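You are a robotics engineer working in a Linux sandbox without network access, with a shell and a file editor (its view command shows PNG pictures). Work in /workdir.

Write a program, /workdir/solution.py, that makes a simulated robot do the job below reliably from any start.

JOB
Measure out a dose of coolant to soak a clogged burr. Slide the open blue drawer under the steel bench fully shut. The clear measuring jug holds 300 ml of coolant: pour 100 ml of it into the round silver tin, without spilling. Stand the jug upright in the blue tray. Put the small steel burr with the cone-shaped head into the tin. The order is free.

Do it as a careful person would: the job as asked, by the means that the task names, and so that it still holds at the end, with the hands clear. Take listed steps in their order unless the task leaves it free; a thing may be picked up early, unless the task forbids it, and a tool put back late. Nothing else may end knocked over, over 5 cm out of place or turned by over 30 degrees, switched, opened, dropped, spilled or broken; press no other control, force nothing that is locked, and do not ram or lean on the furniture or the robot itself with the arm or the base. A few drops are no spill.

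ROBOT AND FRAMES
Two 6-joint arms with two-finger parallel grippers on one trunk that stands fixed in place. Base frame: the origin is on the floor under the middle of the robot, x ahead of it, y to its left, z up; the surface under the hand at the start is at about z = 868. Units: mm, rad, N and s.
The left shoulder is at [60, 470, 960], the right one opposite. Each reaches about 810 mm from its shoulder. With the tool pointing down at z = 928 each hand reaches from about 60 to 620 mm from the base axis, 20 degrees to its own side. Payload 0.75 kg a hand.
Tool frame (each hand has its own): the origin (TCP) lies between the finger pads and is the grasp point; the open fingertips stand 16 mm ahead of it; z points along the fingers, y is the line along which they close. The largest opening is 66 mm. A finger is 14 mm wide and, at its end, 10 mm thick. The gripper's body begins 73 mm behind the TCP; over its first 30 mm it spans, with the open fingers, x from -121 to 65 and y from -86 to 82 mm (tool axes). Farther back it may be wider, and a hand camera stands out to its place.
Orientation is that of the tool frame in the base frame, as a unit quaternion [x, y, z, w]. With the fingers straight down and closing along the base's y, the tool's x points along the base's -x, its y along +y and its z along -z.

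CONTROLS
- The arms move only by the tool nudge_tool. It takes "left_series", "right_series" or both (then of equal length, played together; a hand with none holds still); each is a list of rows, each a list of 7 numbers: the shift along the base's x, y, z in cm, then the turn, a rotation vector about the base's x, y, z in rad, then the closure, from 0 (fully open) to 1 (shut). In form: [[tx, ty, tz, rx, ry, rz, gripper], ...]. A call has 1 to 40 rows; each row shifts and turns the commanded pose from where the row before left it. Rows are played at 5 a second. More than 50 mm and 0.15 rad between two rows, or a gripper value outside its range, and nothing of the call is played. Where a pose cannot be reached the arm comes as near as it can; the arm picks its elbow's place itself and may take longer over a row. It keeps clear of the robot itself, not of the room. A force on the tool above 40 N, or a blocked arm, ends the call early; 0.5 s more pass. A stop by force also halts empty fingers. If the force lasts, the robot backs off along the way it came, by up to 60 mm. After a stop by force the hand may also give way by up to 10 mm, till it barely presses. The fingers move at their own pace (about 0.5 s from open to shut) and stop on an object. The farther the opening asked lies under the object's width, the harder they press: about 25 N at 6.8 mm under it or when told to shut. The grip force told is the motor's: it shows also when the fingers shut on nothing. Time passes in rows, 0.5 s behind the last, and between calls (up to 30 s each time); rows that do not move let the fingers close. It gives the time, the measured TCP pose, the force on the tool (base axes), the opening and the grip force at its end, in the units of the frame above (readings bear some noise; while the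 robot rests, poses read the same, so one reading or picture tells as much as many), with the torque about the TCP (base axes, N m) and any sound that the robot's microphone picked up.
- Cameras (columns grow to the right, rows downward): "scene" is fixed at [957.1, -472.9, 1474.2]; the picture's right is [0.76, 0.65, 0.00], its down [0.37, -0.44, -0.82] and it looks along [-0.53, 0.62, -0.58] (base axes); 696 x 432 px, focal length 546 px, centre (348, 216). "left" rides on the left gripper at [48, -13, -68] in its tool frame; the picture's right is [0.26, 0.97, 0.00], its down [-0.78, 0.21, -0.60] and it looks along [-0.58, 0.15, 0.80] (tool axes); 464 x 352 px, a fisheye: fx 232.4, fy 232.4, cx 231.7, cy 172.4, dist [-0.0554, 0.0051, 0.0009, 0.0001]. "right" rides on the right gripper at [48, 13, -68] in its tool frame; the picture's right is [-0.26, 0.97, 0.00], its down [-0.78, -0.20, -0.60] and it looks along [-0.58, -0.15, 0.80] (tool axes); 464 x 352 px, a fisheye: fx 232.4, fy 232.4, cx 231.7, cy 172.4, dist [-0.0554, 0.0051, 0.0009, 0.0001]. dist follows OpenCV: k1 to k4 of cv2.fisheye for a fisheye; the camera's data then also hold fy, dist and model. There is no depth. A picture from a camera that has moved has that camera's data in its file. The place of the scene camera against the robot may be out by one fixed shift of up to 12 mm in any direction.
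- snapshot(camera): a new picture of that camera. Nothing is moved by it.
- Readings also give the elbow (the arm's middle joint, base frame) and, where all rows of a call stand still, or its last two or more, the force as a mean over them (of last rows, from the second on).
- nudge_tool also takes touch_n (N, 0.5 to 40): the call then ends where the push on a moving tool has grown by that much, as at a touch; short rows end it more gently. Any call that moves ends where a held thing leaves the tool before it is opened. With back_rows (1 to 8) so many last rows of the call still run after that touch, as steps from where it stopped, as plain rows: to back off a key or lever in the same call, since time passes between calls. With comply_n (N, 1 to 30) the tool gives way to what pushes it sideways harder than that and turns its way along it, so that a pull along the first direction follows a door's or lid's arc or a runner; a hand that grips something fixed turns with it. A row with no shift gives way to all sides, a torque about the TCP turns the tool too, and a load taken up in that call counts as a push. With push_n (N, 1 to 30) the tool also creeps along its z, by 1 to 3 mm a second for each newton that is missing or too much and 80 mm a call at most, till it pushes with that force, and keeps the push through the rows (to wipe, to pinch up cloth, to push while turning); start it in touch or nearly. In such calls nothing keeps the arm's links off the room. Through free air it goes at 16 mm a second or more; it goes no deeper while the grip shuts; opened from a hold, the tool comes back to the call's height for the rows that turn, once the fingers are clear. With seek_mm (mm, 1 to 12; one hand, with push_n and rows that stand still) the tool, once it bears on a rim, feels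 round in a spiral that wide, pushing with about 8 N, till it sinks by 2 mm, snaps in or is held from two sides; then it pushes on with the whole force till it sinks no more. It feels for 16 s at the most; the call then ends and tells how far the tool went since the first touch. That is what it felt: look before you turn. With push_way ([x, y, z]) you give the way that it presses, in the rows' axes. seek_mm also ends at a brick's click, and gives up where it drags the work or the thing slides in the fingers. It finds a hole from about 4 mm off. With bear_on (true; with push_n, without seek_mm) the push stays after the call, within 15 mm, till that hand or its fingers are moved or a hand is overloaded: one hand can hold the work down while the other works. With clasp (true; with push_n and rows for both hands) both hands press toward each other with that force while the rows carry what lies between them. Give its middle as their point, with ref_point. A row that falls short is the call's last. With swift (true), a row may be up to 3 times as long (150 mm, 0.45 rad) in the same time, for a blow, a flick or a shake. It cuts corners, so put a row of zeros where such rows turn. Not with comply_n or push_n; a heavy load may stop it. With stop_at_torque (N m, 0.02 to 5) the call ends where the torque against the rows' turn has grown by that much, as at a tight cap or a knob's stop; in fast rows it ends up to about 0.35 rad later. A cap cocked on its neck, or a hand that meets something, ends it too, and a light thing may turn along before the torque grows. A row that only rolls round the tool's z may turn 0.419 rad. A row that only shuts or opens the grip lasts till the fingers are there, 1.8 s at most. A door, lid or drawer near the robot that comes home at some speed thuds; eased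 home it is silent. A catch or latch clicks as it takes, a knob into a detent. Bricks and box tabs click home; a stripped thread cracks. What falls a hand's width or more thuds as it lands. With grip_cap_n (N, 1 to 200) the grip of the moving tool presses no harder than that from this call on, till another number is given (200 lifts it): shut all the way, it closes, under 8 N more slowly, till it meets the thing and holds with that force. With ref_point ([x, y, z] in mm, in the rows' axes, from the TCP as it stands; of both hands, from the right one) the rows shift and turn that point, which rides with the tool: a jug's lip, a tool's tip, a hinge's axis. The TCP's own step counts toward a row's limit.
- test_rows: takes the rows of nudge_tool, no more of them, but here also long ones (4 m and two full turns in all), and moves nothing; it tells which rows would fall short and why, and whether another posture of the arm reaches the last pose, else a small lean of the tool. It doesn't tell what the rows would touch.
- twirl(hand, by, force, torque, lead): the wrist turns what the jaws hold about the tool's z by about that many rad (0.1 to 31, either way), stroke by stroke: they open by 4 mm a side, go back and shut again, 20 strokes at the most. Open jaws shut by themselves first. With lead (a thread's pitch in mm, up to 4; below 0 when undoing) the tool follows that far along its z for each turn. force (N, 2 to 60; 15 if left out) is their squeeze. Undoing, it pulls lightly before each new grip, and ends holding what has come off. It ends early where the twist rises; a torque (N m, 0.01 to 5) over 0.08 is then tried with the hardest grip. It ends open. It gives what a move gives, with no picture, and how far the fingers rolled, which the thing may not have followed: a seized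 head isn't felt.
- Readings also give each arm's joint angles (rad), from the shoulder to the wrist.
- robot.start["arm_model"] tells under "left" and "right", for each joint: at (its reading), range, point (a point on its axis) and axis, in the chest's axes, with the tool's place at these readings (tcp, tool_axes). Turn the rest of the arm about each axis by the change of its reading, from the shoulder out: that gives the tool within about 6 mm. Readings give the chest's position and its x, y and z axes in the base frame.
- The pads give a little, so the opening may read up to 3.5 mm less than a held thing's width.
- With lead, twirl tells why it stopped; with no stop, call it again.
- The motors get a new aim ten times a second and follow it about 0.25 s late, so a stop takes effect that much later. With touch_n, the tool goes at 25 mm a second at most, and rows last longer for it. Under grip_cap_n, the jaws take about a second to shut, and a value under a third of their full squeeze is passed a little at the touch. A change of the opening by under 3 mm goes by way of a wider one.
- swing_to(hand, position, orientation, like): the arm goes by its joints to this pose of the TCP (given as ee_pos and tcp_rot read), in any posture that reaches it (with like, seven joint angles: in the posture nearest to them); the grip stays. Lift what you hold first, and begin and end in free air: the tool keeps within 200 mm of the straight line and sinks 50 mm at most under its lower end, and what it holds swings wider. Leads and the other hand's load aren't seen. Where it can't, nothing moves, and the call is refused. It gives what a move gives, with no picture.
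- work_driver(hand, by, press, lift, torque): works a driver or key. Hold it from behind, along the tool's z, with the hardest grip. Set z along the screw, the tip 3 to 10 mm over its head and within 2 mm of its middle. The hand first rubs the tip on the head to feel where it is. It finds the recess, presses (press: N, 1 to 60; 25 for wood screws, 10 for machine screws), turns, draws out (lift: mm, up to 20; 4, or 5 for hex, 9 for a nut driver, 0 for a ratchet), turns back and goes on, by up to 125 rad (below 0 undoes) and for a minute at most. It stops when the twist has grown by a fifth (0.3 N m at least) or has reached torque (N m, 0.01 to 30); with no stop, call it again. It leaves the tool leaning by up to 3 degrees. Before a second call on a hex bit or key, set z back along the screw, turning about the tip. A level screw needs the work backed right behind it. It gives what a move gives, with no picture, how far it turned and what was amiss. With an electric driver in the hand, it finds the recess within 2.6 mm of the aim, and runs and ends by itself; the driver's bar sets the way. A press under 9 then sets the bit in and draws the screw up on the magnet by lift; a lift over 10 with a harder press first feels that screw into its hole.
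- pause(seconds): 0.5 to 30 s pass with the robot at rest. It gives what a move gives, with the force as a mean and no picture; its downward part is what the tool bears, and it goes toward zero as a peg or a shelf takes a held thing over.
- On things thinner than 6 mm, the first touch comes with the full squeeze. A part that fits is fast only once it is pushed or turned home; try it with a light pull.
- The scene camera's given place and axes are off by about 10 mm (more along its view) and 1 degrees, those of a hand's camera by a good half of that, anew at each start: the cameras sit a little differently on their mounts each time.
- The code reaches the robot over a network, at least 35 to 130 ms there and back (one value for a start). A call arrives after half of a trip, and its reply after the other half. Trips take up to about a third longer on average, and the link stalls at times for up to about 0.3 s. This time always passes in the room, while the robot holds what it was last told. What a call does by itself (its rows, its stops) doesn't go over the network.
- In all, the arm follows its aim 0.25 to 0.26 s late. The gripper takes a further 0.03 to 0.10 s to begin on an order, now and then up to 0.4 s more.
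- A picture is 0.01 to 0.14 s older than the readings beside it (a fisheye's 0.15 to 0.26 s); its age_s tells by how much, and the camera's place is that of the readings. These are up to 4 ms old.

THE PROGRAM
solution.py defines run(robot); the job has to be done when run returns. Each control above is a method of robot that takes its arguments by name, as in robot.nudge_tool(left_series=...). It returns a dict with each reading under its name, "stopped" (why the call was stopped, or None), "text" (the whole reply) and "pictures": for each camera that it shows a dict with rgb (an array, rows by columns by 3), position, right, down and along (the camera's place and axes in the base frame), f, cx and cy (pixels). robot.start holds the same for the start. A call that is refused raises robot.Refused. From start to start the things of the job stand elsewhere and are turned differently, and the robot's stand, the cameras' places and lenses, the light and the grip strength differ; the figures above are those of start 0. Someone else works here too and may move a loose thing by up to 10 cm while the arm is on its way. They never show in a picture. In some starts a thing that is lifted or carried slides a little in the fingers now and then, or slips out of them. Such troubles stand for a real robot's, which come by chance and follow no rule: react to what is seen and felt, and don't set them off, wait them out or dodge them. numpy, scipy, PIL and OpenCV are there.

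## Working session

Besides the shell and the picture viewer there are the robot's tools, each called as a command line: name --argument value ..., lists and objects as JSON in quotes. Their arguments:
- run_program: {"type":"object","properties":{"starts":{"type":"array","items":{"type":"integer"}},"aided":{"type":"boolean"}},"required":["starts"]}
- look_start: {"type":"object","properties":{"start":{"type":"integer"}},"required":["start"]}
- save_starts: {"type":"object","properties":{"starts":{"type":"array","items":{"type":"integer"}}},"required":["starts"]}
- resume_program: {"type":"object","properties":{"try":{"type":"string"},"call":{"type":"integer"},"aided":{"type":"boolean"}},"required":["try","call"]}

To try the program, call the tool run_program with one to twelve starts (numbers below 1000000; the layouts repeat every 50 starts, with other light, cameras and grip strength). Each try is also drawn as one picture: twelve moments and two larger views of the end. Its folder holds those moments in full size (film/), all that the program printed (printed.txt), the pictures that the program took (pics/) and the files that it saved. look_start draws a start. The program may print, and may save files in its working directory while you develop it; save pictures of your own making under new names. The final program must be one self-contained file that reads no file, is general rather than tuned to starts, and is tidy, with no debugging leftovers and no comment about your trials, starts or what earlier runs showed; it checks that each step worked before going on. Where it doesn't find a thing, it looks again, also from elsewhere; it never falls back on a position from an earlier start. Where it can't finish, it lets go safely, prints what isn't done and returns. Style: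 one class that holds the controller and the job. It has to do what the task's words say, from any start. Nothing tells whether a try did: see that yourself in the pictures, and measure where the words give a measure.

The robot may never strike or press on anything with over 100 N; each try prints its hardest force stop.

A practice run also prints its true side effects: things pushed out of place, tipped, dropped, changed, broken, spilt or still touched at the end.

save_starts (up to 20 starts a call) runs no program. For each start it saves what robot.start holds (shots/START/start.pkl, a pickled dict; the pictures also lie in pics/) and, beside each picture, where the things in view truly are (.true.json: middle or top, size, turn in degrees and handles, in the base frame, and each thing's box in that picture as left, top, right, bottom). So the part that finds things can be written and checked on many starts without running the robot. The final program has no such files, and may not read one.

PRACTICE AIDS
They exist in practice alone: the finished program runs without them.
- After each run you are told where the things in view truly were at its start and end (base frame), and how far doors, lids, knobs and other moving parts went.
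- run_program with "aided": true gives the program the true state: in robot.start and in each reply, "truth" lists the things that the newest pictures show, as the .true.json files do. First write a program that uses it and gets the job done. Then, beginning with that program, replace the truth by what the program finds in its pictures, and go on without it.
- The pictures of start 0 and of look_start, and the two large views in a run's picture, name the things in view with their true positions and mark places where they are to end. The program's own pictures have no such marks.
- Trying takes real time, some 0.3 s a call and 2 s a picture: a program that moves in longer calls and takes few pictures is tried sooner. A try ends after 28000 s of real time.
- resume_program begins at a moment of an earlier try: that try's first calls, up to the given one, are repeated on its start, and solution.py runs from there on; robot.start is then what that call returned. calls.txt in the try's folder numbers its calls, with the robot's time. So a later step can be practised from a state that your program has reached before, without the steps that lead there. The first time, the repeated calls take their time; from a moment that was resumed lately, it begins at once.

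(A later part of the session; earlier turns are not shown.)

View /workdir/runs/002_start1/pics/000_scene.png

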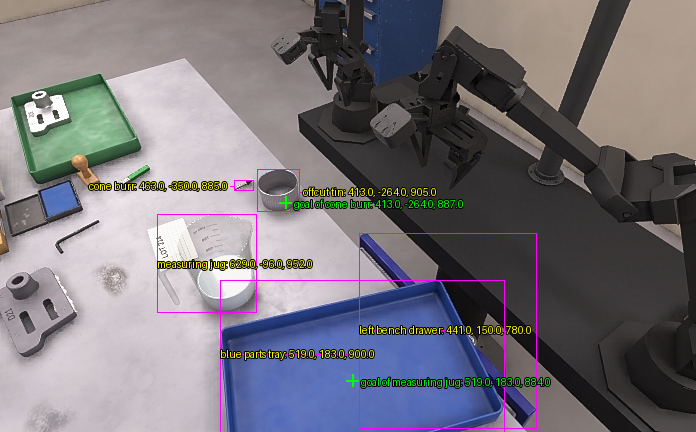

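```bash
cd /workdir; mkdir -p dev; cat > dev/common.py <<'E'
import pickle, json, numpy as np, cv2
def load(s):
    d=pickle.load(open(f'/workdir/shots/{s}/start.pkl','rb'))
    T={}
    for c in ['scene','left','right']:
        for t in json.load(open(f'/workdir/shots/{s}/pics/000_{c}.true.json'))['things']:
            T.setdefault(t['name'],dict(t)); 
            if 'box' in t: T[t['name']]['box_'+c]=t['box']
    return d,T
def save(p,rgb): cv2.imwrite(p,np.ascontiguousarray(rgb[...,::-1]))
def grid(ims,n):
    h=max(i.shape[0] for i in ims); w=max(i.shape[1] for i in ims)
    r=(len(ims)+n-1)//n
    o=np.zeros((r*h,n*w,3),np.uint8)
    for k,i in enumerate(ims):
        o[k//n*h:k//n*h+i.shape[0],k%n*w:k%n*w+i.shape[1]]=i
    return o
def label(im,t):
    im=np.ascontiguousarray(im).copy(); cv2.putText(im,str(t),(5,20),0,0.7,(255,0,0),2); return im
E
python3 - <<'E'
import sys; sys.path.insert(0,'dev')
from common import *
for s in range(40):
    d,T=load(s)
    print(s,'cam',d['pictures']['scene']['position'].round(),d['pictures']['scene']['f'])
    for n,t in T.items():
        print('    ',n,t.get('centre',t.get('top')),t.get('size'),t.get('yaw'),t.get('now',''),t.get('handles',''),t.get('foot_top_z',''),''.join(c[0] for c in ['scene','left','right'] if 'box_'+c in t))
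for k in range(7):
    save(f'dev/m{k}.png',grid([label(load(s)[0]['pictures']['scene']['rgb'],s) for s in range(6*k,min(40,6*k+6))],2))
E
```

```text
0 cam [ 957. -473. 1474.] 546.3
     left bench drawer [441.0, 200.0, 780.0] None None 60.0 [[262.0, 200.0, 800.0]]  slr
     measuring jug [547.0, 27.0, 952.0] [173.0, 120.0, 145.0] 180.0  [[467.0, 27.0, 960.0]] [880.0, 1025.0] slr
     offcut tin [543.0, -155.0, 905.0] [90.0, 88.0, 50.0] -164.0   [880.0, 930.0] sr
     raw tray [655.0, 323.0, 884.0] [392.0, 242.0] -15.0    
     cone burr [463.0, -300.0, 885.0] [11.0, 11.0, 50.0] -90.0   [878.0, 892.0] sl
     hex key [390.0, 70.0, 751.0] [74.0, 29.0, 4.0] -90.0  [[378.0, 77.0, 751.0]] [749.0, 753.0] lr
1 cam [ 711.  478. 1629.] 458.3
     left bench drawer [441.0, 150.0, 780.0] None None 60.0 [[262.0, 150.0, 800.0]]  slr
     measuring jug [629.0, -96.0, 952.0] [173.0, 120.0, 145.0] -2.0  [[709.0, -99.0, 960.0]] [880.0, 1025.0] slr
     offcut tin [413.0, -264.0, 905.0] [90.0, 88.0, 50.0] 173.0   [880.0, 930.0] slr
     raw tray [519.0, 183.0, 884.0] [392.0, 242.0] 161.0    
     cone burr [463.0, -350.0, 885.0] [11.0, 11.0, 50.0] -90.0   [878.0, 892.0] sr
     blue parts tray [519.0, 183.0, 900.0] [400.0, 250.0, 40.0] 161.0   [880.0, 920.0] slr
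     hex key [390.0, 20.0, 751.0] [74.0, 29.0, 4.0] -90.0  [[378.0, 27.0, 751.0]] [749.0, 753.0] lr
2 cam [ 668. -412. 1708.] 396.2
     left bench drawer [441.0, 150.0, 780.0] None None 60.0 [[262.0, 150.0, 800.0]]  slr
     measuring jug [420.0, -45.0, 952.0] [173.0, 120.0, 145.0] 66.0  [[452.0, 29.0, 960.0]] [880.0, 1025.0] slr
     offcut tin [530.0, -229.0, 905.0] [90.0, 88.0, 50.0] 81.0   [880.0, 930.0] sr
     raw tray [583.0, 321.0, 884.0] [392.0, 242.0] -173.0    
     cone burr [463.0, -350.0, 885.0] [11.0, 11.0, 50.0] -90.0   [878.0, 892.0] slr
     hex key [390.0, 20.0, 751.0] [74.0, 29.0, 4.0] -90.0  [[378.0, 27.0, 751.0]] [749.0, 753.0] lr
3 cam [ 632. -537. 1692.] 399.8
     left bench drawer [491.0, 100.0, 780.0] None None 60.0 [[312.0, 100.0, 800.0]]  slr
     measuring jug [637.0, -110.0, 952.0] [173.0, 120.0, 145.0] 135.0  [[580.0, -53.0, 960.0]] [880.0, 1025.0] slr
     offcut tin [552.0, -318.0, 905.0] [90.0, 88.0, 50.0] -86.0   [880.0, 930.0] sr
     raw tray [670.0, 243.0, 884.0] [392.0, 242.0] 161.0    
     cone burr [513.0, -400.0, 885.0] [11.0, 11.0, 50.0] -90.0   [878.0, 892.0] s
     blue parts tray [670.0, 243.0, 900.0] [400.0, 250.0, 40.0] 161.0   [880.0, 920.0] slr
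     hex key [440.0, -30.0, 751.0] [74.0, 29.0, 4.0] -90.0  [[428.0, -23.0, 751.0]] [749.0, 753.0] r
4 cam [ 476.  686. 1658.] 348.3
     left bench drawer [441.0, 150.0, 780.0] None None 60.0 [[262.0, 150.0, 800.0]]  slr
     measuring jug [583.0, -90.0, 952.0] [173.0, 120.0, 145.0] 157.0  [[509.0, -59.0, 960.0]] [880.0, 1025.0] slr
     offcut tin [519.0, -284.0, 905.0] [90.0, 88.0, 50.0] -86.0   [880.0, 930.0] sr
     raw tray [581.0, 272.0, 884.0] [392.0, 242.0] 69.0    
     cone burr [463.0, -350.0, 885.0] [11.0, 11.0, 50.0] -90.0   [878.0, 892.0] lr
     hex key [390.0, 20.0, 751.0] [74.0, 29.0, 4.0] -90.0  [[378.0, 27.0, 751.0]] [749.0, 753.0] lr
     blue parts tray [581.0, 272.0, 900.0] [400.0, 250.0, 40.0] 69.0   [880.0, 920.0] slr
5 cam [ 301.  585. 1705.] 348.7
     left bench drawer [491.0, 200.0, 780.0] None None 60.0 [[312.0, 200.0, 800.0]]  slr
     measuring jug [522.0, -53.0, 952.0] [173.0, 120.0, 145.0] -163.0  [[445.0, -77.0, 960.0]] [880.0, 1025.0] slr
     offcut tin [467.0, -219.0, 905.0] [90.0, 88.0, 50.0] -147.0   [880.0, 930.0] slr
     raw tray [609.0, 274.0, 884.0] [392.0, 242.0] -148.0    
     cone burr [513.0, -300.0, 885.0] [11.0, 11.0, 50.0] -90.0   [878.0, 892.0] r
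     hex key [440.0, 70.0, 751.0] [74.0, 29.0, 4.0] -90.0  [[428.0, 77.0, 751.0]] [749.0, 753.0] l
6 cam [ 756.  948. 1939.] 569.1
     left bench drawer [491.0, 200.0, 780.0] None None 60.0 [[312.0, 200.0, 800.0]]  slr
     measuring jug [664.0, -44.0, 952.0] [173.0, 120.0, 145.0] -9.0  [[744.0, -57.0, 960.0]] [880.0, 1025.0] sr
     offcut tin [503.0, -116.0, 905.0] [90.0, 88.0, 50.0] 79.0   [880.0, 930.0] slr
     raw tray [578.0, 370.0, 884.0] [392.0, 242.0] 135.0    
     cone burr [513.0, -300.0, 885.0] [11.0, 11.0, 50.0] -90.0   [878.0, 892.0] slr
     blue parts tray [578.0, 370.0, 900.0] [400.0, 250.0, 40.0] 135.0   [880.0, 920.0] slr
     hex key [440.0, 70.0, 751.0] [74.0, 29.0, 4.0] -90.0  [[428.0, 77.0, 751.0]] [749.0, 753.0] lr
7 cam [ 548. -437. 1687.] 420.7
     left bench drawer [441.0, 200.0, 780.0] None None 60.0 [[262.0, 200.0, 800.0]]  slr
     measuring jug [564.0, -36.0, 952.0] [173.0, 120.0, 145.0] -167.0  [[486.0, -55.0, 960.0]] [880.0, 1025.0] slr
     offcut tin [492.0, -226.0, 905.0] [90.0, 88.0, 50.0] -5.0   [880.0, 930.0] slr
     raw tray [584.0, 293.0, 884.0] [392.0, 242.0] -86.0    
     cone burr [463.0, -300.0, 885.0] [11.0, 11.0, 50.0] -90.0   [878.0, 892.0] slr
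     hex key [390.0, 70.0, 751.0] [74.0, 29.0, 4.0] -90.0  [[378.0, 77.0, 751.0]] [749.0, 753.0] lr
     blue parts tray [584.0, 293.0, 900.0] [400.0, 250.0, 40.0] -86.0   [880.0, 920.0] slr
8 cam [ 695. -453. 1687.] 433.9
     left bench drawer [491.0, 200.0, 780.0] None None 60.0 [[312.0, 200.0, 800.0]]  slr
     measuring jug [539.0, -49.0, 952.0] [173.0, 120.0, 145.0] -15.0  [[617.0, -70.0, 960.0]] [880.0, 1025.0] slr
     offcut tin [539.0, -221.0, 905.0] [90.0, 88.0, 50.0] 81.0   [880.0, 930.0] sr
     raw tray [688.0, 347.0, 884.0] [392.0, 242.0] -174.0    
     cone burr [513.0, -300.0, 885.0] [11.0, 11.0, 50.0] -90.0   [878.0, 892.0] sr
     hex key [440.0, 70.0, 751.0] [74.0, 29.0, 4.0] -90.0  [[428.0, 77.0, 751.0]] [749.0, 753.0] l
9 cam [ 570. -504. 1648.] 426.9
     left bench drawer [491.0, 200.0, 780.0] None None 60.0 [[312.0, 200.0, 800.0]]  slr
     measuring jug [671.0, -66.0, 952.0] [173.0, 120.0, 145.0] 5.0  [[751.0, -59.0, 960.0]] [880.0, 1025.0] slr
     offcut tin [598.0, -239.0, 905.0] [90.0, 88.0, 50.0] -3.0   [880.0, 930.0] sr
     raw tray [574.0, 250.0, 884.0] [392.0, 242.0] 146.0    
     cone burr [513.0, -300.0, 885.0] [11.0, 11.0, 50.0] -90.0   [878.0, 892.0] slr
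     hex key [440.0, 70.0, 751.0] [74.0, 29.0, 4.0] -90.0  [[428.0, 77.0, 751.0]] [749.0, 753.0] lr
     blue parts tray [574.0, 250.0, 900.0] [400.0, 250.0, 40.0] 146.0   [880.0, 920.0] slr
10 cam [ 665. 1003. 1880.] 555.1
     left bench drawer [441.0, 250.0, 780.0] None None 60.0 [[262.0, 250.0, 800.0]]  slr
     measuring jug [622.0, 3.0, 952.0] [173.0, 120.0, 145.0] 12.0  [[701.0, 19.0, 960.0]] [880.0, 1025.0] sr
     offcut tin [433.0, -99.0, 905.0] [90.0, 88.0, 50.0] -2.0   [880.0, 930.0] slr
     raw tray [545.0, 379.0, 884.0] [392.0, 242.0] 149.0    
     cone burr [463.0, -250.0, 885.0] [11.0, 11.0, 50.0] -90.0   [878.0, 892.0] sl
     blue parts tray [545.0, 379.0, 900.0] [400.0, 250.0, 40.0] 149.0   [880.0, 920.0] slr
     hex key [390.0, 120.0, 751.0] [74.0, 29.0, 4.0] -90.0  [[378.0, 127.0, 751.0]] [749.0, 753.0] lr
11 cam [ 655. -607. 1560.] 406.4
     left bench drawer [491.0, 150.0, 780.0] None None 60.0 [[312.0, 150.0, 800.0]]  slr
     measuring jug [597.0, -94.0, 952.0] [173.0, 120.0, 145.0] 20.0  [[672.0, -67.0, 960.0]] [880.0, 1025.0] slr
     offcut tin [545.0, -268.0, 905.0] [90.0, 88.0, 50.0] -67.0   [880.0, 930.0] sr
     raw tray [602.0, 330.0, 884.0] [392.0, 242.0] 40.0    
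     cone burr [513.0, -350.0, 885.0] [11.0, 11.0, 50.0] -90.0   [878.0, 892.0] slr
     hex key [440.0, 20.0, 751.0] [74.0, 29.0, 4.0] -90.0  [[428.0, 27.0, 751.0]] [749.0, 753.0] lr
12 cam [ 428.  666. 1592.] 405.5
     left bench drawer [441.0, 200.0, 780.0] None None 60.0 [[262.0, 200.0, 800.0]]  slr
     measuring jug [515.0, -61.0, 952.0] [173.0, 120.0, 145.0] 171.0  [[435.0, -49.0, 960.0]] [880.0, 1025.0] slr
     offcut tin [541.0, -201.0, 905.0] [90.0, 88.0, 50.0] 7.0   [880.0, 930.0] sr
     raw tray [560.0, 219.0, 884.0] [392.0, 242.0] -12.0    
     cone burr [463.0, -300.0, 885.0] [11.0, 11.0, 50.0] -90.0   [878.0, 892.0] slr
     blue parts tray [560.0, 219.0, 900.0] [400.0, 250.0, 40.0] -12.0   [880.0, 920.0] slr
     hex key [390.0, 70.0, 751.0] [74.0, 29.0, 4.0] -90.0  [[378.0, 77.0, 751.0]] [749.0, 753.0] lr
13 cam [ 597. -629. 1607.] 424.0
     left bench drawer [541.0, 150.0, 780.0] None None 60.0 [[362.0, 150.0, 800.0]]  slr
     measuring jug [713.0, -116.0, 952.0] [173.0, 120.0, 145.0] -5.0  [[793.0, -124.0, 960.0]] [880.0, 1025.0] slr
     offcut tin [605.0, -274.0, 905.0] [90.0, 88.0, 50.0] -178.0   [880.0, 930.0] sr
     raw tray [784.0, 258.0, 884.0] [392.0, 242.0] -145.0    
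     cone burr [563.0, -350.0, 885.0] [11.0, 11.0, 50.0] -90.0   [878.0, 892.0] sr
     hex key [490.0, 20.0, 751.0] [74.0, 29.0, 4.0] -90.0  [[478.0, 27.0, 751.0]] [749.0, 753.0] l
14 cam [ 604. -454. 1750.] 376.8
     left bench drawer [441.0, 100.0, 780.0] None None 60.0 [[262.0, 100.0, 800.0]]  slr
     measuring jug [409.0, -75.0, 952.0] [173.0, 120.0, 145.0] 77.0  [[427.0, 4.0, 960.0]] [880.0, 1025.0] slr
     offcut tin [546.0, -328.0, 905.0] [90.0, 88.0, 50.0] 94.0   [880.0, 930.0] sr
     raw tray [517.0, 276.0, 884.0] [392.0, 242.0] -5.0    
     cone burr [463.0, -400.0, 885.0] [11.0, 11.0, 50.0] -90.0   [878.0, 892.0] sr
     blue parts tray [517.0, 276.0, 900.0] [400.0, 250.0, 40.0] -5.0   [880.0, 920.0] slr
     hex key [390.0, -30.0, 751.0] [74.0, 29.0, 4.0] -90.0  [[378.0, -23.0, 751.0]] [749.0, 753.0] r
15 cam [ 427. -633. 1560.] 407.4
     left bench drawer [441.0, 150.0, 780.0] None None 60.0 [[262.0, 150.0, 800.0]]  slr
     measuring jug [551.0, -82.0, 952.0] [173.0, 120.0, 145.0] 168.0  [[472.0, -66.0, 960.0]] [880.0, 1025.0] slr
     offcut tin [441.0, -243.0, 905.0] [90.0, 88.0, 50.0] -157.0   [880.0, 930.0] slr
     raw tray [572.0, 278.0, 884.0] [392.0, 242.0] 57.0    
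     cone burr [463.0, -350.0, 885.0] [11.0, 11.0, 50.0] -90.0   [878.0, 892.0] slr
     hex key [390.0, 20.0, 751.0] [74.0, 29.0, 4.0] -90.0  [[378.0, 27.0, 751.0]] [749.0, 753.0] lr
     blue parts tray [572.0, 278.0, 900.0] [400.0, 250.0, 40.0] 57.0   [880.0, 920.0] slr
16 cam [ 616. 1008. 1860.] 529.7
     left bench drawer [441.0, 200.0, 780.0] None None 60.0 [[262.0, 200.0, 800.0]]  slr
     measuring jug [582.0, -38.0, 952.0] [173.0, 120.0, 145.0] 19.0  [[658.0, -12.0, 960.0]] [880.0, 1025.0] sr
     offcut tin [393.0, -131.0, 905.0] [90.0, 88.0, 50.0] 59.0   [880.0, 930.0] slr
     raw tray [573.0, 349.0, 884.0] [392.0, 242.0] -93.0    
     cone burr [463.0, -300.0, 885.0] [11.0, 11.0, 50.0] -90.0   [878.0, 892.0] sl
     blue parts tray [573.0, 349.0, 900.0] [400.0, 250.0, 40.0] -93.0   [880.0, 920.0] slr
     hex key [390.0, 70.0, 751.0] [74.0, 29.0, 4.0] -90.0  [[378.0, 77.0, 751.0]] [749.0, 753.0] lr
     spanner [500.0, 180.0, 754.0] [235.0, 44.0, 12.0] 6.0  [[501.0, 179.0, 754.0]] [747.0, 762.0] r
17 cam [ 574.  742. 1971.] 574.6
     left bench drawer [391.0, 200.0, 780.0] None None 60.0 [[212.0, 200.0, 800.0]]  slr
     measuring jug [461.0, -12.0, 952.0] [173.0, 120.0, 145.0] 115.0  [[427.0, 61.0, 960.0]] [880.0, 1025.0] slr
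     offcut tin [400.0, -194.0, 905.0] [90.0, 88.0, 50.0] 21.0   [880.0, 930.0] slr
     raw tray [456.0, 277.0, 884.0] [392.0, 242.0] 168.0    
     cone burr [413.0, -300.0, 885.0] [11.0, 11.0, 50.0] -90.0   [878.0, 892.0] sl
     blue parts tray [456.0, 277.0, 900.0] [400.0, 250.0, 40.0] 168.0   [880.0, 920.0] slr
18 cam [ 420.  571. 1796.] 345.0
     left bench drawer [441.0, 150.0, 780.0] None None 60.0 [[262.0, 150.0, 800.0]]  slr
     measuring jug [475.0, 42.0, 952.0] [173.0, 120.0, 145.0] 161.0  [[399.0, 68.0, 960.0]] [880.0, 1025.0] slr
     offcut tin [564.0, -368.0, 905.0] [90.0, 88.0, 50.0] 109.0   [880.0, 930.0] sr
     raw tray [561.0, 328.0, 884.0] [392.0, 242.0] -10.0    
     cone burr [463.0, -350.0, 885.0] [11.0, 11.0, 50.0] -90.0   [878.0, 892.0] lr
     hex key [390.0, 20.0, 751.0] [74.0, 29.0, 4.0] -90.0  [[378.0, 27.0, 751.0]] [749.0, 753.0] lr
19 cam [ 630.  780. 1624.] 399.3
     left bench drawer [441.0, 200.0, 780.0] None None 60.0 [[262.0, 200.0, 800.0]]  slr
     measuring jug [644.0, -30.0, 952.0] [173.0, 120.0, 145.0] -90.0  [[644.0, -110.0, 960.0]] [880.0, 1025.0] slr
     offcut tin [504.0, -113.0, 905.0] [90.0, 88.0, 50.0] 177.0   [880.0, 930.0] sr
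     raw tray [564.0, 382.0, 884.0] [392.0, 242.0] 34.0    
     cone burr [463.0, -300.0, 885.0] [11.0, 11.0, 50.0] -90.0   [878.0, 892.0] slr
     hex key [390.0, 70.0, 751.0] [74.0, 29.0, 4.0] -90.0  [[378.0, 77.0, 751.0]] [749.0, 753.0] lr
20 cam [ 575. -456. 1680.] 413.3
     left bench drawer [491.0, 200.0, 780.0] None None 60.0 [[312.0, 200.0, 800.0]]  slr
     measuring jug [485.0, -60.0, 952.0] [173.0, 120.0, 145.0] -97.0  [[476.0, -139.0, 960.0]] [880.0, 1025.0] slr
     offcut tin [548.0, -224.0, 905.0] [90.0, 88.0, 50.0] 9.0   [880.0, 930.0] sr
     raw tray [655.0, 312.0, 884.0] [392.0, 242.0] 95.0    
     cone burr [513.0, -300.0, 885.0] [11.0, 11.0, 50.0] -90.0   [878.0, 892.0] sr
     hex key [440.0, 70.0, 751.0] [74.0, 29.0, 4.0] -90.0  [[428.0, 77.0, 751.0]] [749.0, 753.0] l
21 cam [ 562.  864. 1939.] 578.3
     left bench drawer [441.0, 250.0, 780.0] None None 60.0 [[262.0, 250.0, 800.0]]  slr
     measuring jug [479.0, -2.0, 952.0] [173.0, 120.0, 145.0] 175.0  [[399.0, 5.0, 960.0]] [880.0, 1025.0] slr
     offcut tin [408.0, -160.0, 905.0] [90.0, 88.0, 50.0] 145.0   [880.0, 930.0] slr
     raw tray [596.0, 258.0, 884.0] [392.0, 242.0] 17.0    
     cone burr [463.0, -250.0, 885.0] [11.0, 11.0, 50.0] -90.0   [878.0, 892.0] slr
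     hex key [390.0, 120.0, 751.0] [74.0, 29.0, 4.0] -90.0  [[378.0, 127.0, 751.0]] [749.0, 753.0] lr
     blue parts tray [596.0, 258.0, 900.0] [400.0, 250.0, 40.0] 17.0   [880.0, 920.0] slr
22 cam [ 532. -425. 1715.] 408.8
     left bench drawer [491.0, 200.0, 780.0] None None 60.0 [[312.0, 200.0, 800.0]]  slr
     measuring jug [534.0, -29.0, 952.0] [173.0, 120.0, 145.0] 150.0  [[464.0, 11.0, 960.0]] [880.0, 1025.0] slr
     offcut tin [490.0, -214.0, 905.0] [90.0, 88.0, 50.0] -179.0   [880.0, 930.0] sr
     raw tray [650.0, 316.0, 884.0] [392.0, 242.0] 121.0    
     cone burr [513.0, -300.0, 885.0] [11.0, 11.0, 50.0] -90.0   [878.0, 892.0] sr
     hex key [440.0, 70.0, 751.0] [74.0, 29.0, 4.0] -90.0  [[428.0, 77.0, 751.0]] [749.0, 753.0] lr
23 cam [ 509. -548. 1590.] 401.4
     left bench drawer [441.0, 200.0, 780.0] None None 60.0 [[262.0, 200.0, 800.0]]  slr
     measuring jug [425.0, -57.0, 952.0] [173.0, 120.0, 145.0] 163.0  [[348.0, -34.0, 960.0]] [880.0, 1025.0] slr
     offcut tin [545.0, -221.0, 905.0] [90.0, 88.0, 50.0] -33.0   [880.0, 930.0] slr
     raw tray [664.0, 325.0, 884.0] [392.0, 242.0] -62.0    
     cone burr [463.0, -300.0, 885.0] [11.0, 11.0, 50.0] -90.0   [878.0, 892.0] sr
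     hex key [390.0, 70.0, 751.0] [74.0, 29.0, 4.0] -90.0  [[378.0, 77.0, 751.0]] [749.0, 753.0] lr
24 cam [1021. -366. 1500.] 564.4
     left bench drawer [491.0, 200.0, 780.0] None None 60.0 [[312.0, 200.0, 800.0]]  slr
     measuring jug [653.0, -55.0, 952.0] [173.0, 120.0, 145.0] -85.0  [[661.0, -135.0, 960.0]] [880.0, 1025.0] slr
     offcut tin [520.0, -220.0, 905.0] [90.0, 88.0, 50.0] 3.0   [880.0, 930.0] slr
     raw tray [718.0, 283.0, 884.0] [392.0, 242.0] -93.0    
     cone burr [513.0, -300.0, 885.0] [11.0, 11.0, 50.0] -90.0   [878.0, 892.0] slr
     hex key [440.0, 70.0, 751.0] [74.0, 29.0, 4.0] -90.0  [[428.0, 77.0, 751.0]] [749.0, 753.0] lr
25 cam [1128.  286. 1514.] 466.0
     left bench drawer [491.0, 200.0, 780.0] None None 60.0 [[312.0, 200.0, 800.0]]  slr
     measuring jug [489.0, -60.0, 952.0] [173.0, 120.0, 145.0] 155.0  [[416.0, -27.0, 960.0]] [880.0, 1025.0] slr
     offcut tin [515.0, -230.0, 905.0] [90.0, 88.0, 50.0] 170.0   [880.0, 930.0] slr
     raw tray [566.0, 292.0, 884.0] [392.0, 242.0] 130.0    
     cone burr [513.0, -300.0, 885.0] [11.0, 11.0, 50.0] -90.0   [878.0, 892.0] sr
     hex key [440.0, 70.0, 751.0] [74.0, 29.0, 4.0] -90.0  [[428.0, 77.0, 751.0]] [749.0, 753.0] l
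     blue parts tray [566.0, 292.0, 900.0] [400.0, 250.0, 40.0] 130.0   [880.0, 920.0] slr
26 cam [ 536. -440. 1697.] 413.3
     left bench drawer [491.0, 200.0, 780.0] None None 60.0 [[312.0, 200.0, 800.0]]  slr
     measuring jug [535.0, -41.0, 952.0] [173.0, 120.0, 145.0] 99.0  [[522.0, 39.0, 960.0]] [880.0, 1025.0] slr
     offcut tin [537.0, -210.0, 905.0] [90.0, 88.0, 50.0] -149.0   [880.0, 930.0] slr
     raw tray [676.0, 290.0, 884.0] [392.0, 242.0] -96.0    
     cone burr [513.0, -300.0, 885.0] [11.0, 11.0, 50.0] -90.0   [878.0, 892.0] sr
     hex key [440.0, 70.0, 751.0] [74.0, 29.0, 4.0] -90.0  [[428.0, 77.0, 751.0]] [749.0, 753.0] lr
27 cam [ 656. -460. 1792.] 387.9
     left bench drawer [441.0, 100.0, 780.0] None None 60.0 [[262.0, 100.0, 800.0]]  slr
     measuring jug [461.0, -121.0, 952.0] [173.0, 120.0, 145.0] -2.0  [[541.0, -124.0, 960.0]] [880.0, 1025.0] slr
     offcut tin [559.0, -391.0, 905.0] [90.0, 88.0, 50.0] 6.0   [880.0, 930.0] sr
     raw tray [589.0, 215.0, 884.0] [392.0, 242.0] -70.0    
     cone burr [463.0, -400.0, 885.0] [11.0, 11.0, 50.0] -90.0   [878.0, 892.0] s
     blue parts tray [589.0, 215.0, 900.0] [400.0, 250.0, 40.0] -70.0   [880.0, 920.0] slr
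     hex key [390.0, -30.0, 751.0] [74.0, 29.0, 4.0] -90.0  [[378.0, -23.0, 751.0]] [749.0, 753.0] r
28 cam [ 725. -586. 1477.] 443.9
     left bench drawer [491.0, 200.0, 780.0] None None 60.0 [[312.0, 200.0, 800.0]]  slr
     measuring jug [499.0, -66.0, 952.0] [173.0, 120.0, 145.0] -176.0  [[419.0, -71.0, 960.0]] [880.0, 1025.0] slr
     offcut tin [591.0, -222.0, 905.0] [90.0, 88.0, 50.0] -72.0   [880.0, 930.0] slr
     raw tray [605.0, 277.0, 884.0] [392.0, 242.0] -118.0    
     cone burr [513.0, -300.0, 885.0] [11.0, 11.0, 50.0] -90.0   [878.0, 892.0] sr
     hex key [440.0, 70.0, 751.0] [74.0, 29.0, 4.0] -90.0  [[428.0, 77.0, 751.0]] [749.0, 753.0] lr
29 cam [ 444. -403. 1766.] 409.9
     left bench drawer [491.0, 200.0, 780.0] None None 60.0 [[312.0, 200.0, 800.0]]  slr
     measuring jug [493.0, -38.0, 952.0] [173.0, 120.0, 145.0] 89.0  [[495.0, 42.0, 960.0]] [880.0, 1025.0] slr
     offcut tin [599.0, -228.0, 905.0] [90.0, 88.0, 50.0] 105.0   [880.0, 930.0] slr
     raw tray [575.0, 323.0, 884.0] [392.0, 242.0] 112.0    
     cone burr [513.0, -300.0, 885.0] [11.0, 11.0, 50.0] -90.0   [878.0, 892.0] sr
     hex key [440.0, 70.0, 751.0] [74.0, 29.0, 4.0] -90.0  [[428.0, 77.0, 751.0]] [749.0, 753.0] l
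     blue parts tray [575.0, 323.0, 900.0] [400.0, 250.0, 40.0] 112.0   [880.0, 920.0] slr
30 cam [ 581.  702. 1720.] 363.2
     left bench drawer [441.0, 200.0, 780.0] None None 60.0 [[262.0, 200.0, 800.0]]  slr
     measuring jug [533.0, -46.0, 952.0] [173.0, 120.0, 145.0] 136.0  [[476.0, 10.0, 960.0]] [880.0, 1025.0] slr
     offcut tin [558.0, -230.0, 905.0] [90.0, 88.0, 50.0] 9.0   [880.0, 930.0] slr
     raw tray [561.0, 399.0, 884.0] [392.0, 242.0] 155.0    
     cone burr [463.0, -300.0, 885.0] [11.0, 11.0, 50.0] -90.0   [878.0, 892.0] slr
     hex key [390.0, 70.0, 751.0] [74.0, 29.0, 4.0] -90.0  [[378.0, 77.0, 751.0]] [749.0, 753.0] lr
31 cam [ 622. -435. 1687.] 426.6
     left bench drawer [441.0, 200.0, 780.0] None None 60.0 [[262.0, 200.0, 800.0]]  slr
     measuring jug [475.0, -27.0, 952.0] [173.0, 120.0, 145.0] 22.0  [[549.0, 3.0, 960.0]] [880.0, 1025.0] slr
     offcut tin [528.0, -203.0, 905.0] [90.0, 88.0, 50.0] 165.0   [880.0, 930.0] sr
     raw tray [660.0, 340.0, 884.0] [392.0, 242.0] 81.0    
     cone burr [463.0, -300.0, 885.0] [11.0, 11.0, 50.0] -90.0   [878.0, 892.0] slr
     hex key [390.0, 70.0, 751.0] [74.0, 29.0, 4.0] -90.0  [[378.0, 77.0, 751.0]] [749.0, 753.0] lr
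32 cam [ 500. -507. 1725.] 412.3
     left bench drawer [491.0, 200.0, 780.0] None None 60.0 [[312.0, 200.0, 800.0]]  slr
     measuring jug [516.0, -114.0, 952.0] [173.0, 120.0, 145.0] -175.0  [[436.0, -121.0, 960.0]] [880.0, 1025.0] slr
     offcut tin [623.0, -293.0, 905.0] [90.0, 88.0, 50.0] -93.0   [880.0, 930.0] slr
     raw tray [578.0, 282.0, 884.0] [392.0, 242.0] 27.0    
     cone burr [513.0, -300.0, 885.0] [11.0, 11.0, 50.0] -90.0   [878.0, 892.0] sr
     hex key [440.0, 70.0, 751.0] [74.0, 29.0, 4.0] -90.0  [[428.0, 77.0, 751.0]] [749.0, 753.0] lr
     blue parts tray [578.0, 282.0, 900.0] [400.0, 250.0, 40.0] 27.0   [880.0, 920.0] slr
33 cam [ 535.  813. 1938.] 589.7
     left bench drawer [491.0, 200.0, 780.0] None None 60.0 [[312.0, 200.0, 800.0]]  slr
     measuring jug [555.0, -74.0, 952.0] [173.0, 120.0, 145.0] 177.0  [[475.0, -70.0, 960.0]] [880.0, 1025.0] slr
     offcut tin [492.0, -211.0, 905.0] [90.0, 88.0, 50.0] 12.0   [880.0, 930.0] sr
     raw tray [619.0, 200.0, 884.0] [392.0, 242.0] -12.0    
     cone burr [513.0, -300.0, 885.0] [11.0, 11.0, 50.0] -90.0   [878.0, 892.0] sr
     hex key [440.0, 70.0, 751.0] [74.0, 29.0, 4.0] -90.0  [[428.0, 77.0, 751.0]] [749.0, 753.0] lr
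     blue parts tray [619.0, 200.0, 900.0] [400.0, 250.0, 40.0] -12.0   [880.0, 920.0] slr
34 cam [ 593. -712. 1507.] 416.2
     left bench drawer [441.0, 100.0, 780.0] None None 60.0 [[262.0, 100.0, 800.0]]  slr
     measuring jug [500.0, -151.0, 952.0] [173.0, 120.0, 145.0] 9.0  [[580.0, -139.0, 960.0]] [880.0, 1025.0] slr
     offcut tin [447.0, -307.0, 905.0] [90.0, 88.0, 50.0] 74.0   [880.0, 930.0] sr
     raw tray [643.0, 234.0, 884.0] [392.0, 242.0] -5.0    
     cone burr [463.0, -400.0, 885.0] [11.0, 11.0, 50.0] -90.0   [878.0, 892.0] sr
     hex key [390.0, -30.0, 751.0] [74.0, 29.0, 4.0] -90.0  [[378.0, -23.0, 751.0]] [749.0, 753.0] lr
35 cam [ 625.  573. 1698.] 380.8
     left bench drawer [441.0, 150.0, 780.0] None None 60.0 [[262.0, 150.0, 800.0]]  slr
     measuring jug [528.0, -104.0, 952.0] [173.0, 120.0, 145.0] -178.0  [[448.0, -107.0, 960.0]] [880.0, 1025.0] slr
     offcut tin [510.0, -250.0, 905.0] [90.0, 88.0, 50.0] -90.0   [880.0, 930.0] sr
     raw tray [585.0, 252.0, 884.0] [392.0, 242.0] -111.0    
     cone burr [463.0, -350.0, 885.0] [11.0, 11.0, 50.0] -90.0   [878.0, 892.0] sl
     hex key [390.0, 20.0, 751.0] [74.0, 29.0, 4.0] -90.0  [[378.0, 27.0, 751.0]] [749.0, 753.0] l
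     blue parts tray [585.0, 252.0, 900.0] [400.0, 250.0, 40.0] -111.0   [880.0, 920.0] slr
     index card [665.0, -270.0, 881.0] [127.0, 76.0, 2.0] -96.0   [880.0, 882.0] slr
36 cam [ 964. -478. 1500.] 507.3
     left bench drawer [491.0, 150.0, 780.0] None None 60.0 [[312.0, 150.0, 800.0]]  slr
     measuring jug [691.0, -85.0, 952.0] [173.0, 120.0, 145.0] 173.0  [[612.0, -76.0, 960.0]] [880.0, 1025.0] slr
     offcut tin [519.0, -258.0, 905.0] [90.0, 88.0, 50.0] -35.0   [880.0, 930.0] slr
     raw tray [659.0, 286.0, 884.0] [392.0, 242.0] -162.0    
     cone burr [513.0, -350.0, 885.0] [11.0, 11.0, 50.0] -90.0   [878.0, 892.0] sl
     hex key [440.0, 20.0, 751.0] [74.0, 29.0, 4.0] -90.0  [[428.0, 27.0, 751.0]] [749.0, 753.0] lr
37 cam [  644. -1243.  1957.] 593.5
     left bench drawer [441.0, 150.0, 780.0] None None 60.0 [[262.0, 150.0, 800.0]]  slr
     measuring jug [581.0, -52.0, 952.0] [173.0, 120.0, 145.0] 164.0  [[504.0, -30.0, 960.0]] [880.0, 1025.0] slr
     offcut tin [475.0, -218.0, 905.0] [90.0, 88.0, 50.0] -15.0   [880.0, 930.0] sr
     raw tray [586.0, 260.0, 884.0] [392.0, 242.0] -25.0    
     cone burr [463.0, -350.0, 885.0] [11.0, 11.0, 50.0] -90.0   [878.0, 892.0] slr
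     hex key [390.0, 20.0, 751.0] [74.0, 29.0, 4.0] -90.0  [[378.0, 27.0, 751.0]] [749.0, 753.0] lr
     blue parts tray [586.0, 260.0, 900.0] [400.0, 250.0, 40.0] -25.0   [880.0, 920.0] slr
38 cam [ 546.  592. 1680.] 367.7
     left bench drawer [441.0, 200.0, 780.0] None None 60.0 [[262.0, 200.0, 800.0]]  slr
     measuring jug [484.0, -54.0, 952.0] [173.0, 120.0, 145.0] 5.0  [[564.0, -47.0, 960.0]] [880.0, 1025.0] slr
     offcut tin [560.0, -298.0, 905.0] [90.0, 88.0, 50.0] 16.0   [880.0, 930.0] slr
     raw tray [593.0, 285.0, 884.0] [392.0, 242.0] 1.0    
     cone burr [463.0, -300.0, 885.0] [11.0, 11.0, 50.0] -90.0   [878.0, 892.0] slr
     hex key [390.0, 70.0, 751.0] [74.0, 29.0, 4.0] -90.0  [[378.0, 77.0, 751.0]] [749.0, 753.0] lr
     blue parts tray [593.0, 285.0, 900.0] [400.0, 250.0, 40.0] 1.0   [880.0, 920.0] slr
39 cam [ 631. -495. 1718.] 394.8
     left bench drawer [441.0, 150.0, 780.0] None None 60.0 [[262.0, 150.0, 800.0]]  slr
     measuring jug [452.0, -30.0, 952.0] [173.0, 120.0, 145.0] 71.0  [[478.0, 46.0, 960.0]] [880.0, 1025.0] slr
     offcut tin [569.0, -337.0, 905.0] [90.0, 88.0, 50.0] 4.0   [880.0, 930.0] sr
     raw tray [636.0, 256.0, 884.0] [392.0, 242.0] -173.0    
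     cone burr [463.0, -350.0, 885.0] [11.0, 11.0, 50.0] -90.0   [878.0, 892.0] sl
     hex key [390.0, 20.0, 751.0] [74.0, 29.0, 4.0] -90.0  [[378.0, 27.0, 751.0]] [749.0, 753.0] lr
     index card [665.0, -270.0, 881.0] [127.0, 76.0, 2.0] -96.0   [880.0, 882.0] sr
```

View /workdir/dev/m0.png

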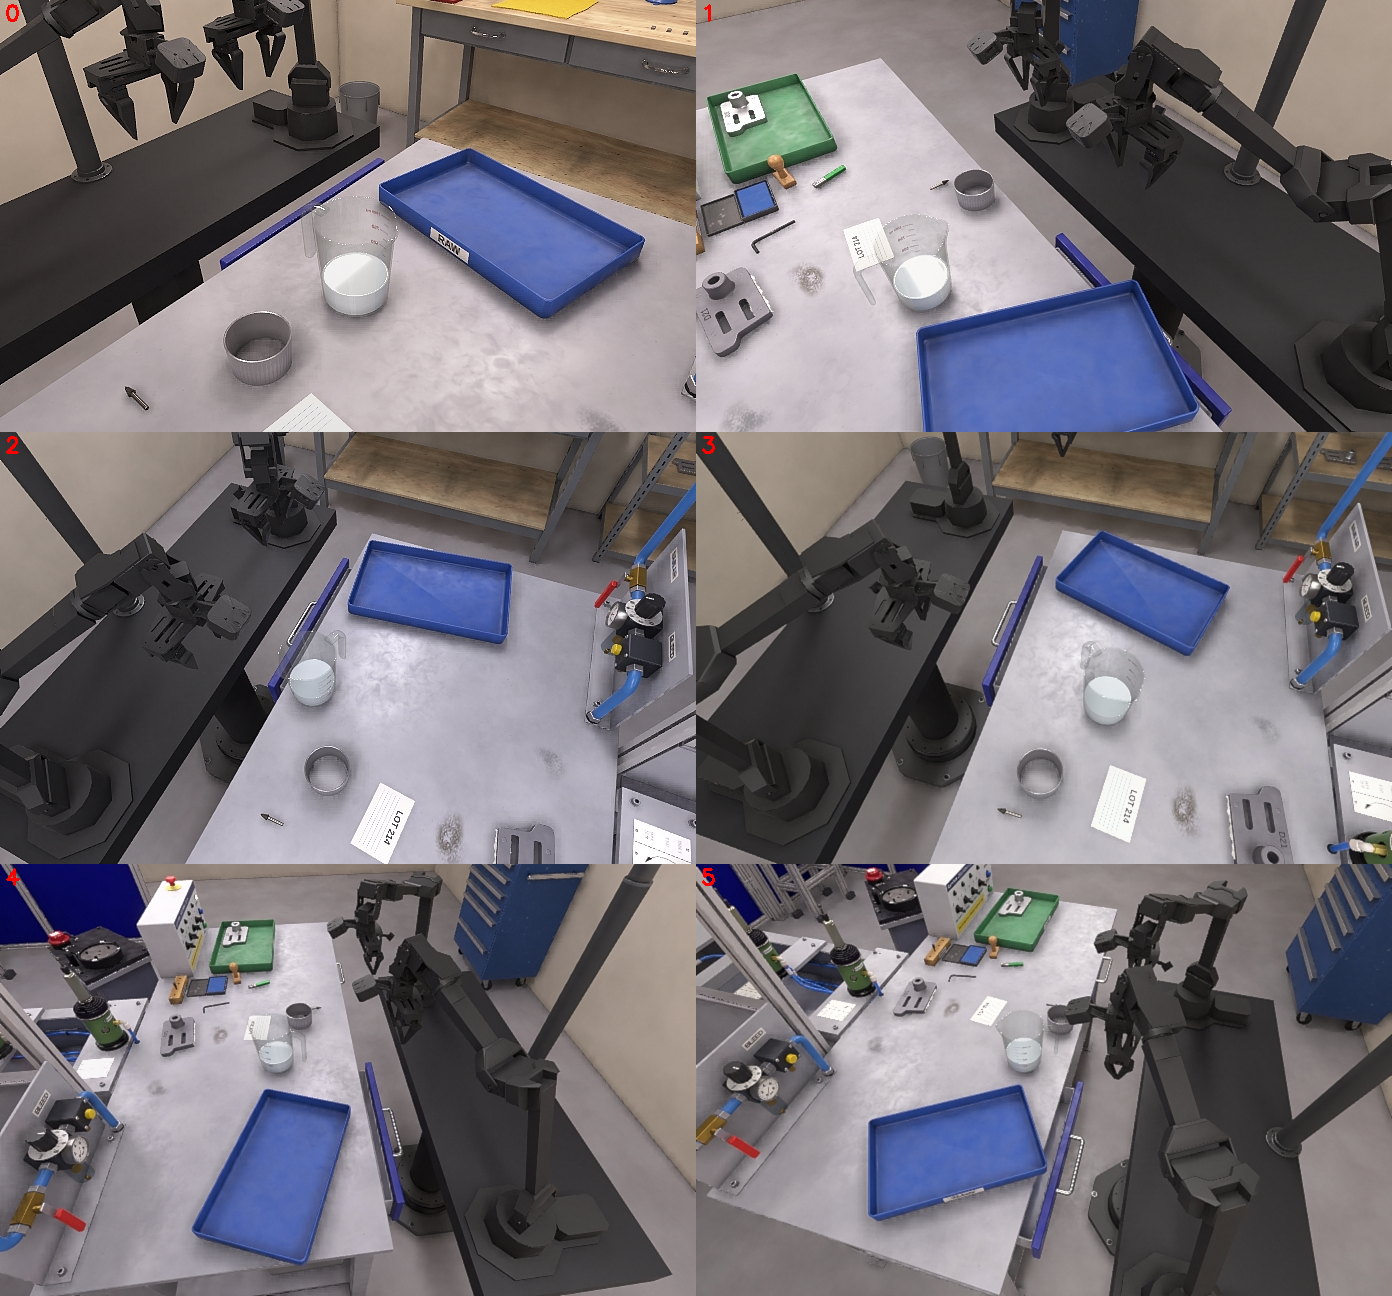

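View /workdir/dev/m1.png

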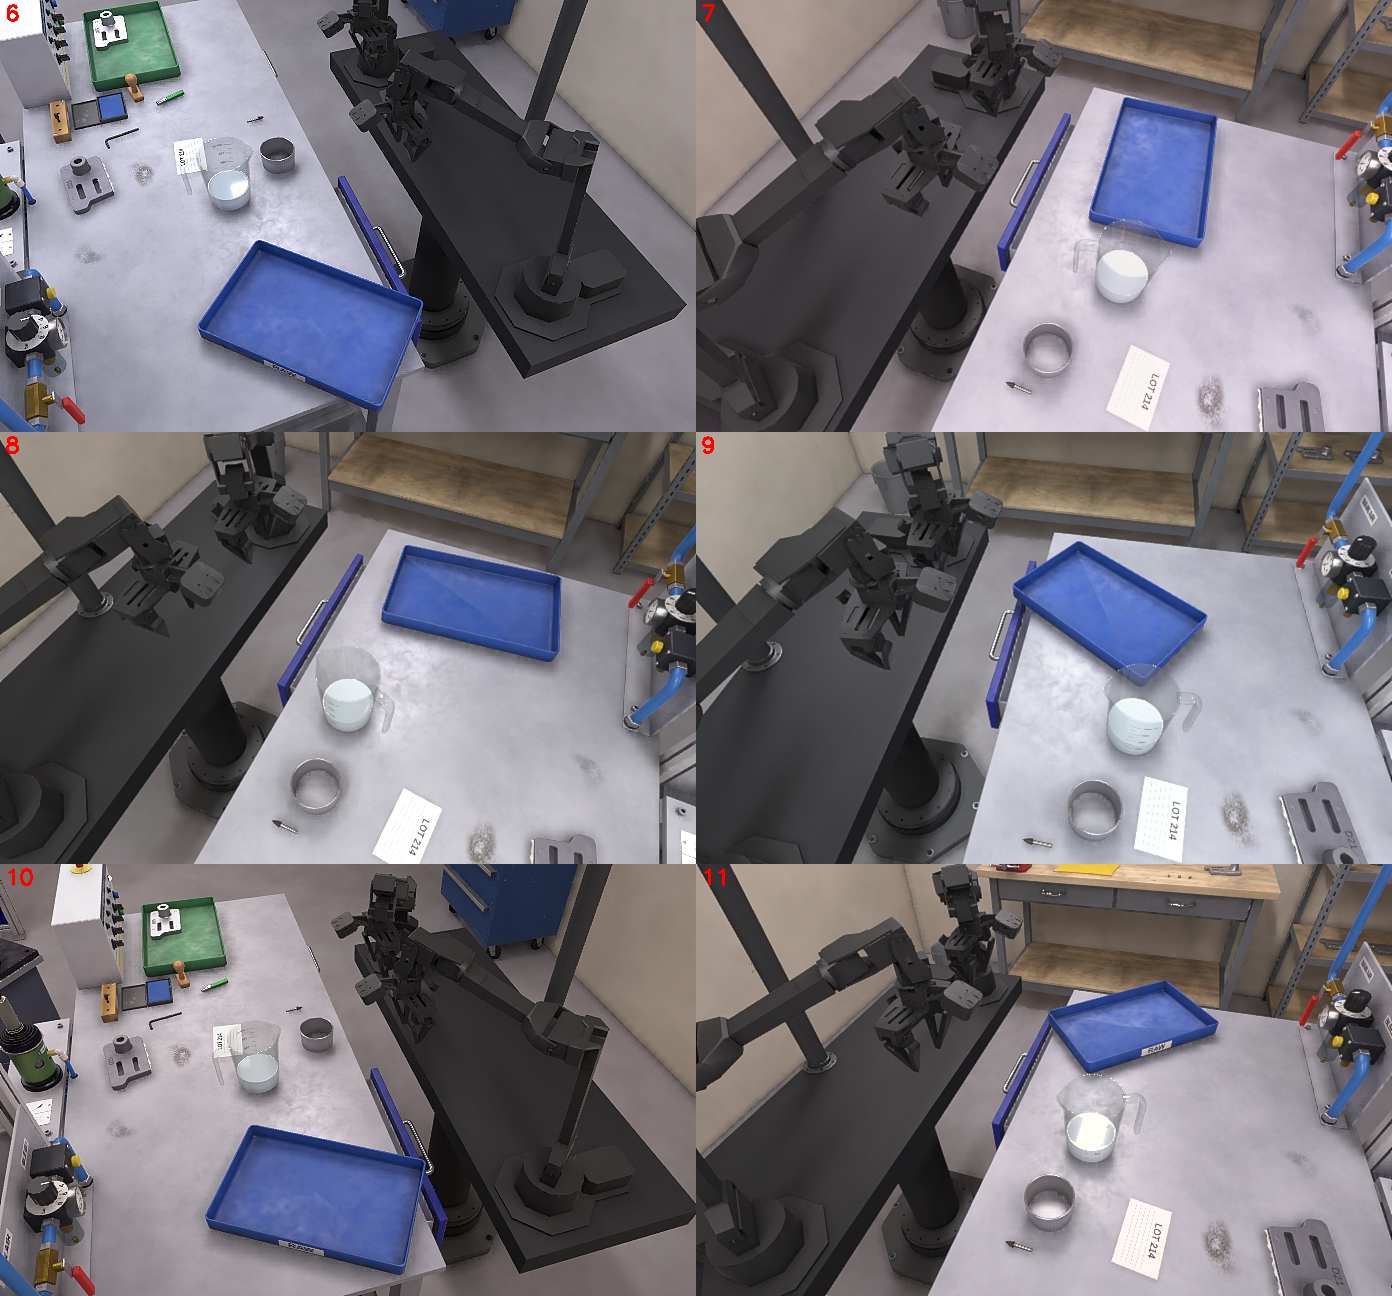

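View /workdir/dev/m2.png

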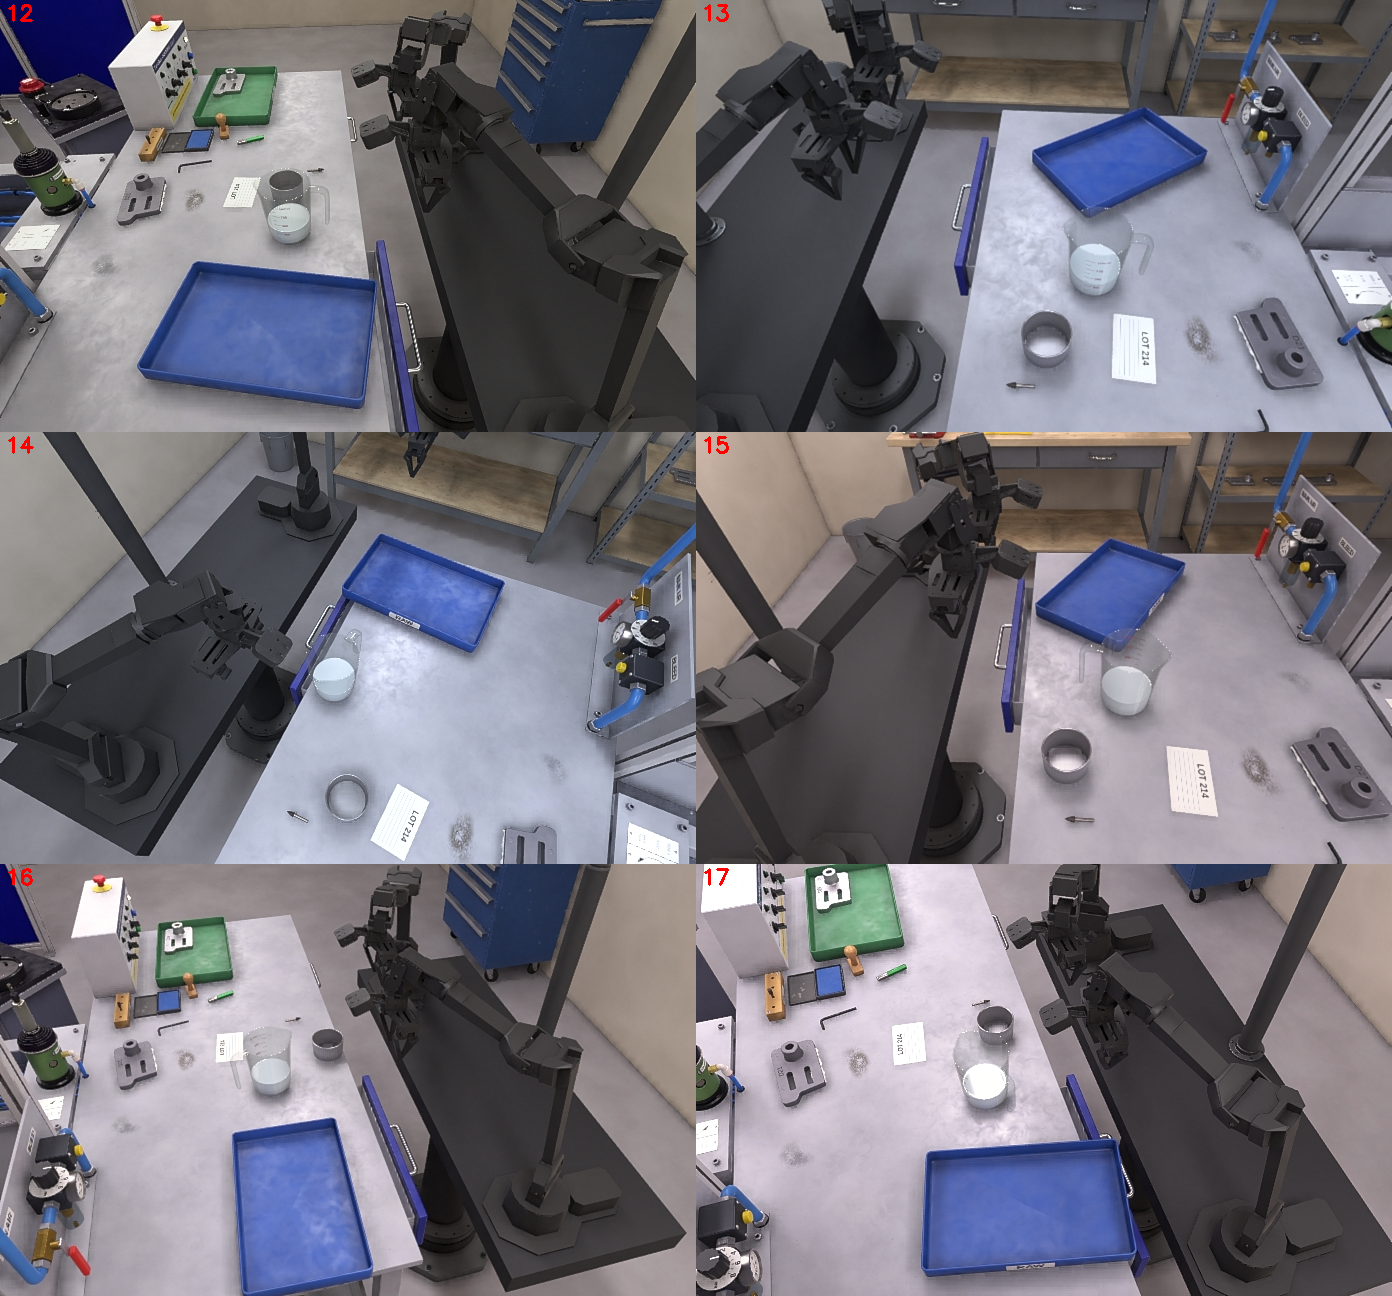

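```bash
cd /workdir; python3 - <<'E'
import sys; sys.path.insert(0,'dev')
from common import *
ims=[]
for s in [0,24,28,36,11,15,34,25,13,9,1,23]:
    d,T=load(s)
    l,t,r,b=T['measuring jug']['box_scene']
    cx,cy=(l+r)//2,(t+b)//2; h=int(max(r-l,b-t)*0.62)
    im=cv2.getRectSubPix(d['pictures']['scene']['rgb'],(2*h,2*h),(cx,cy))
    ims.append(label(cv2.resize(im,(400,400),interpolation=cv2.INTER_CUBIC),s))
save('dev/a.png',grid(ims,4))
E
```

```text
(no output)
```

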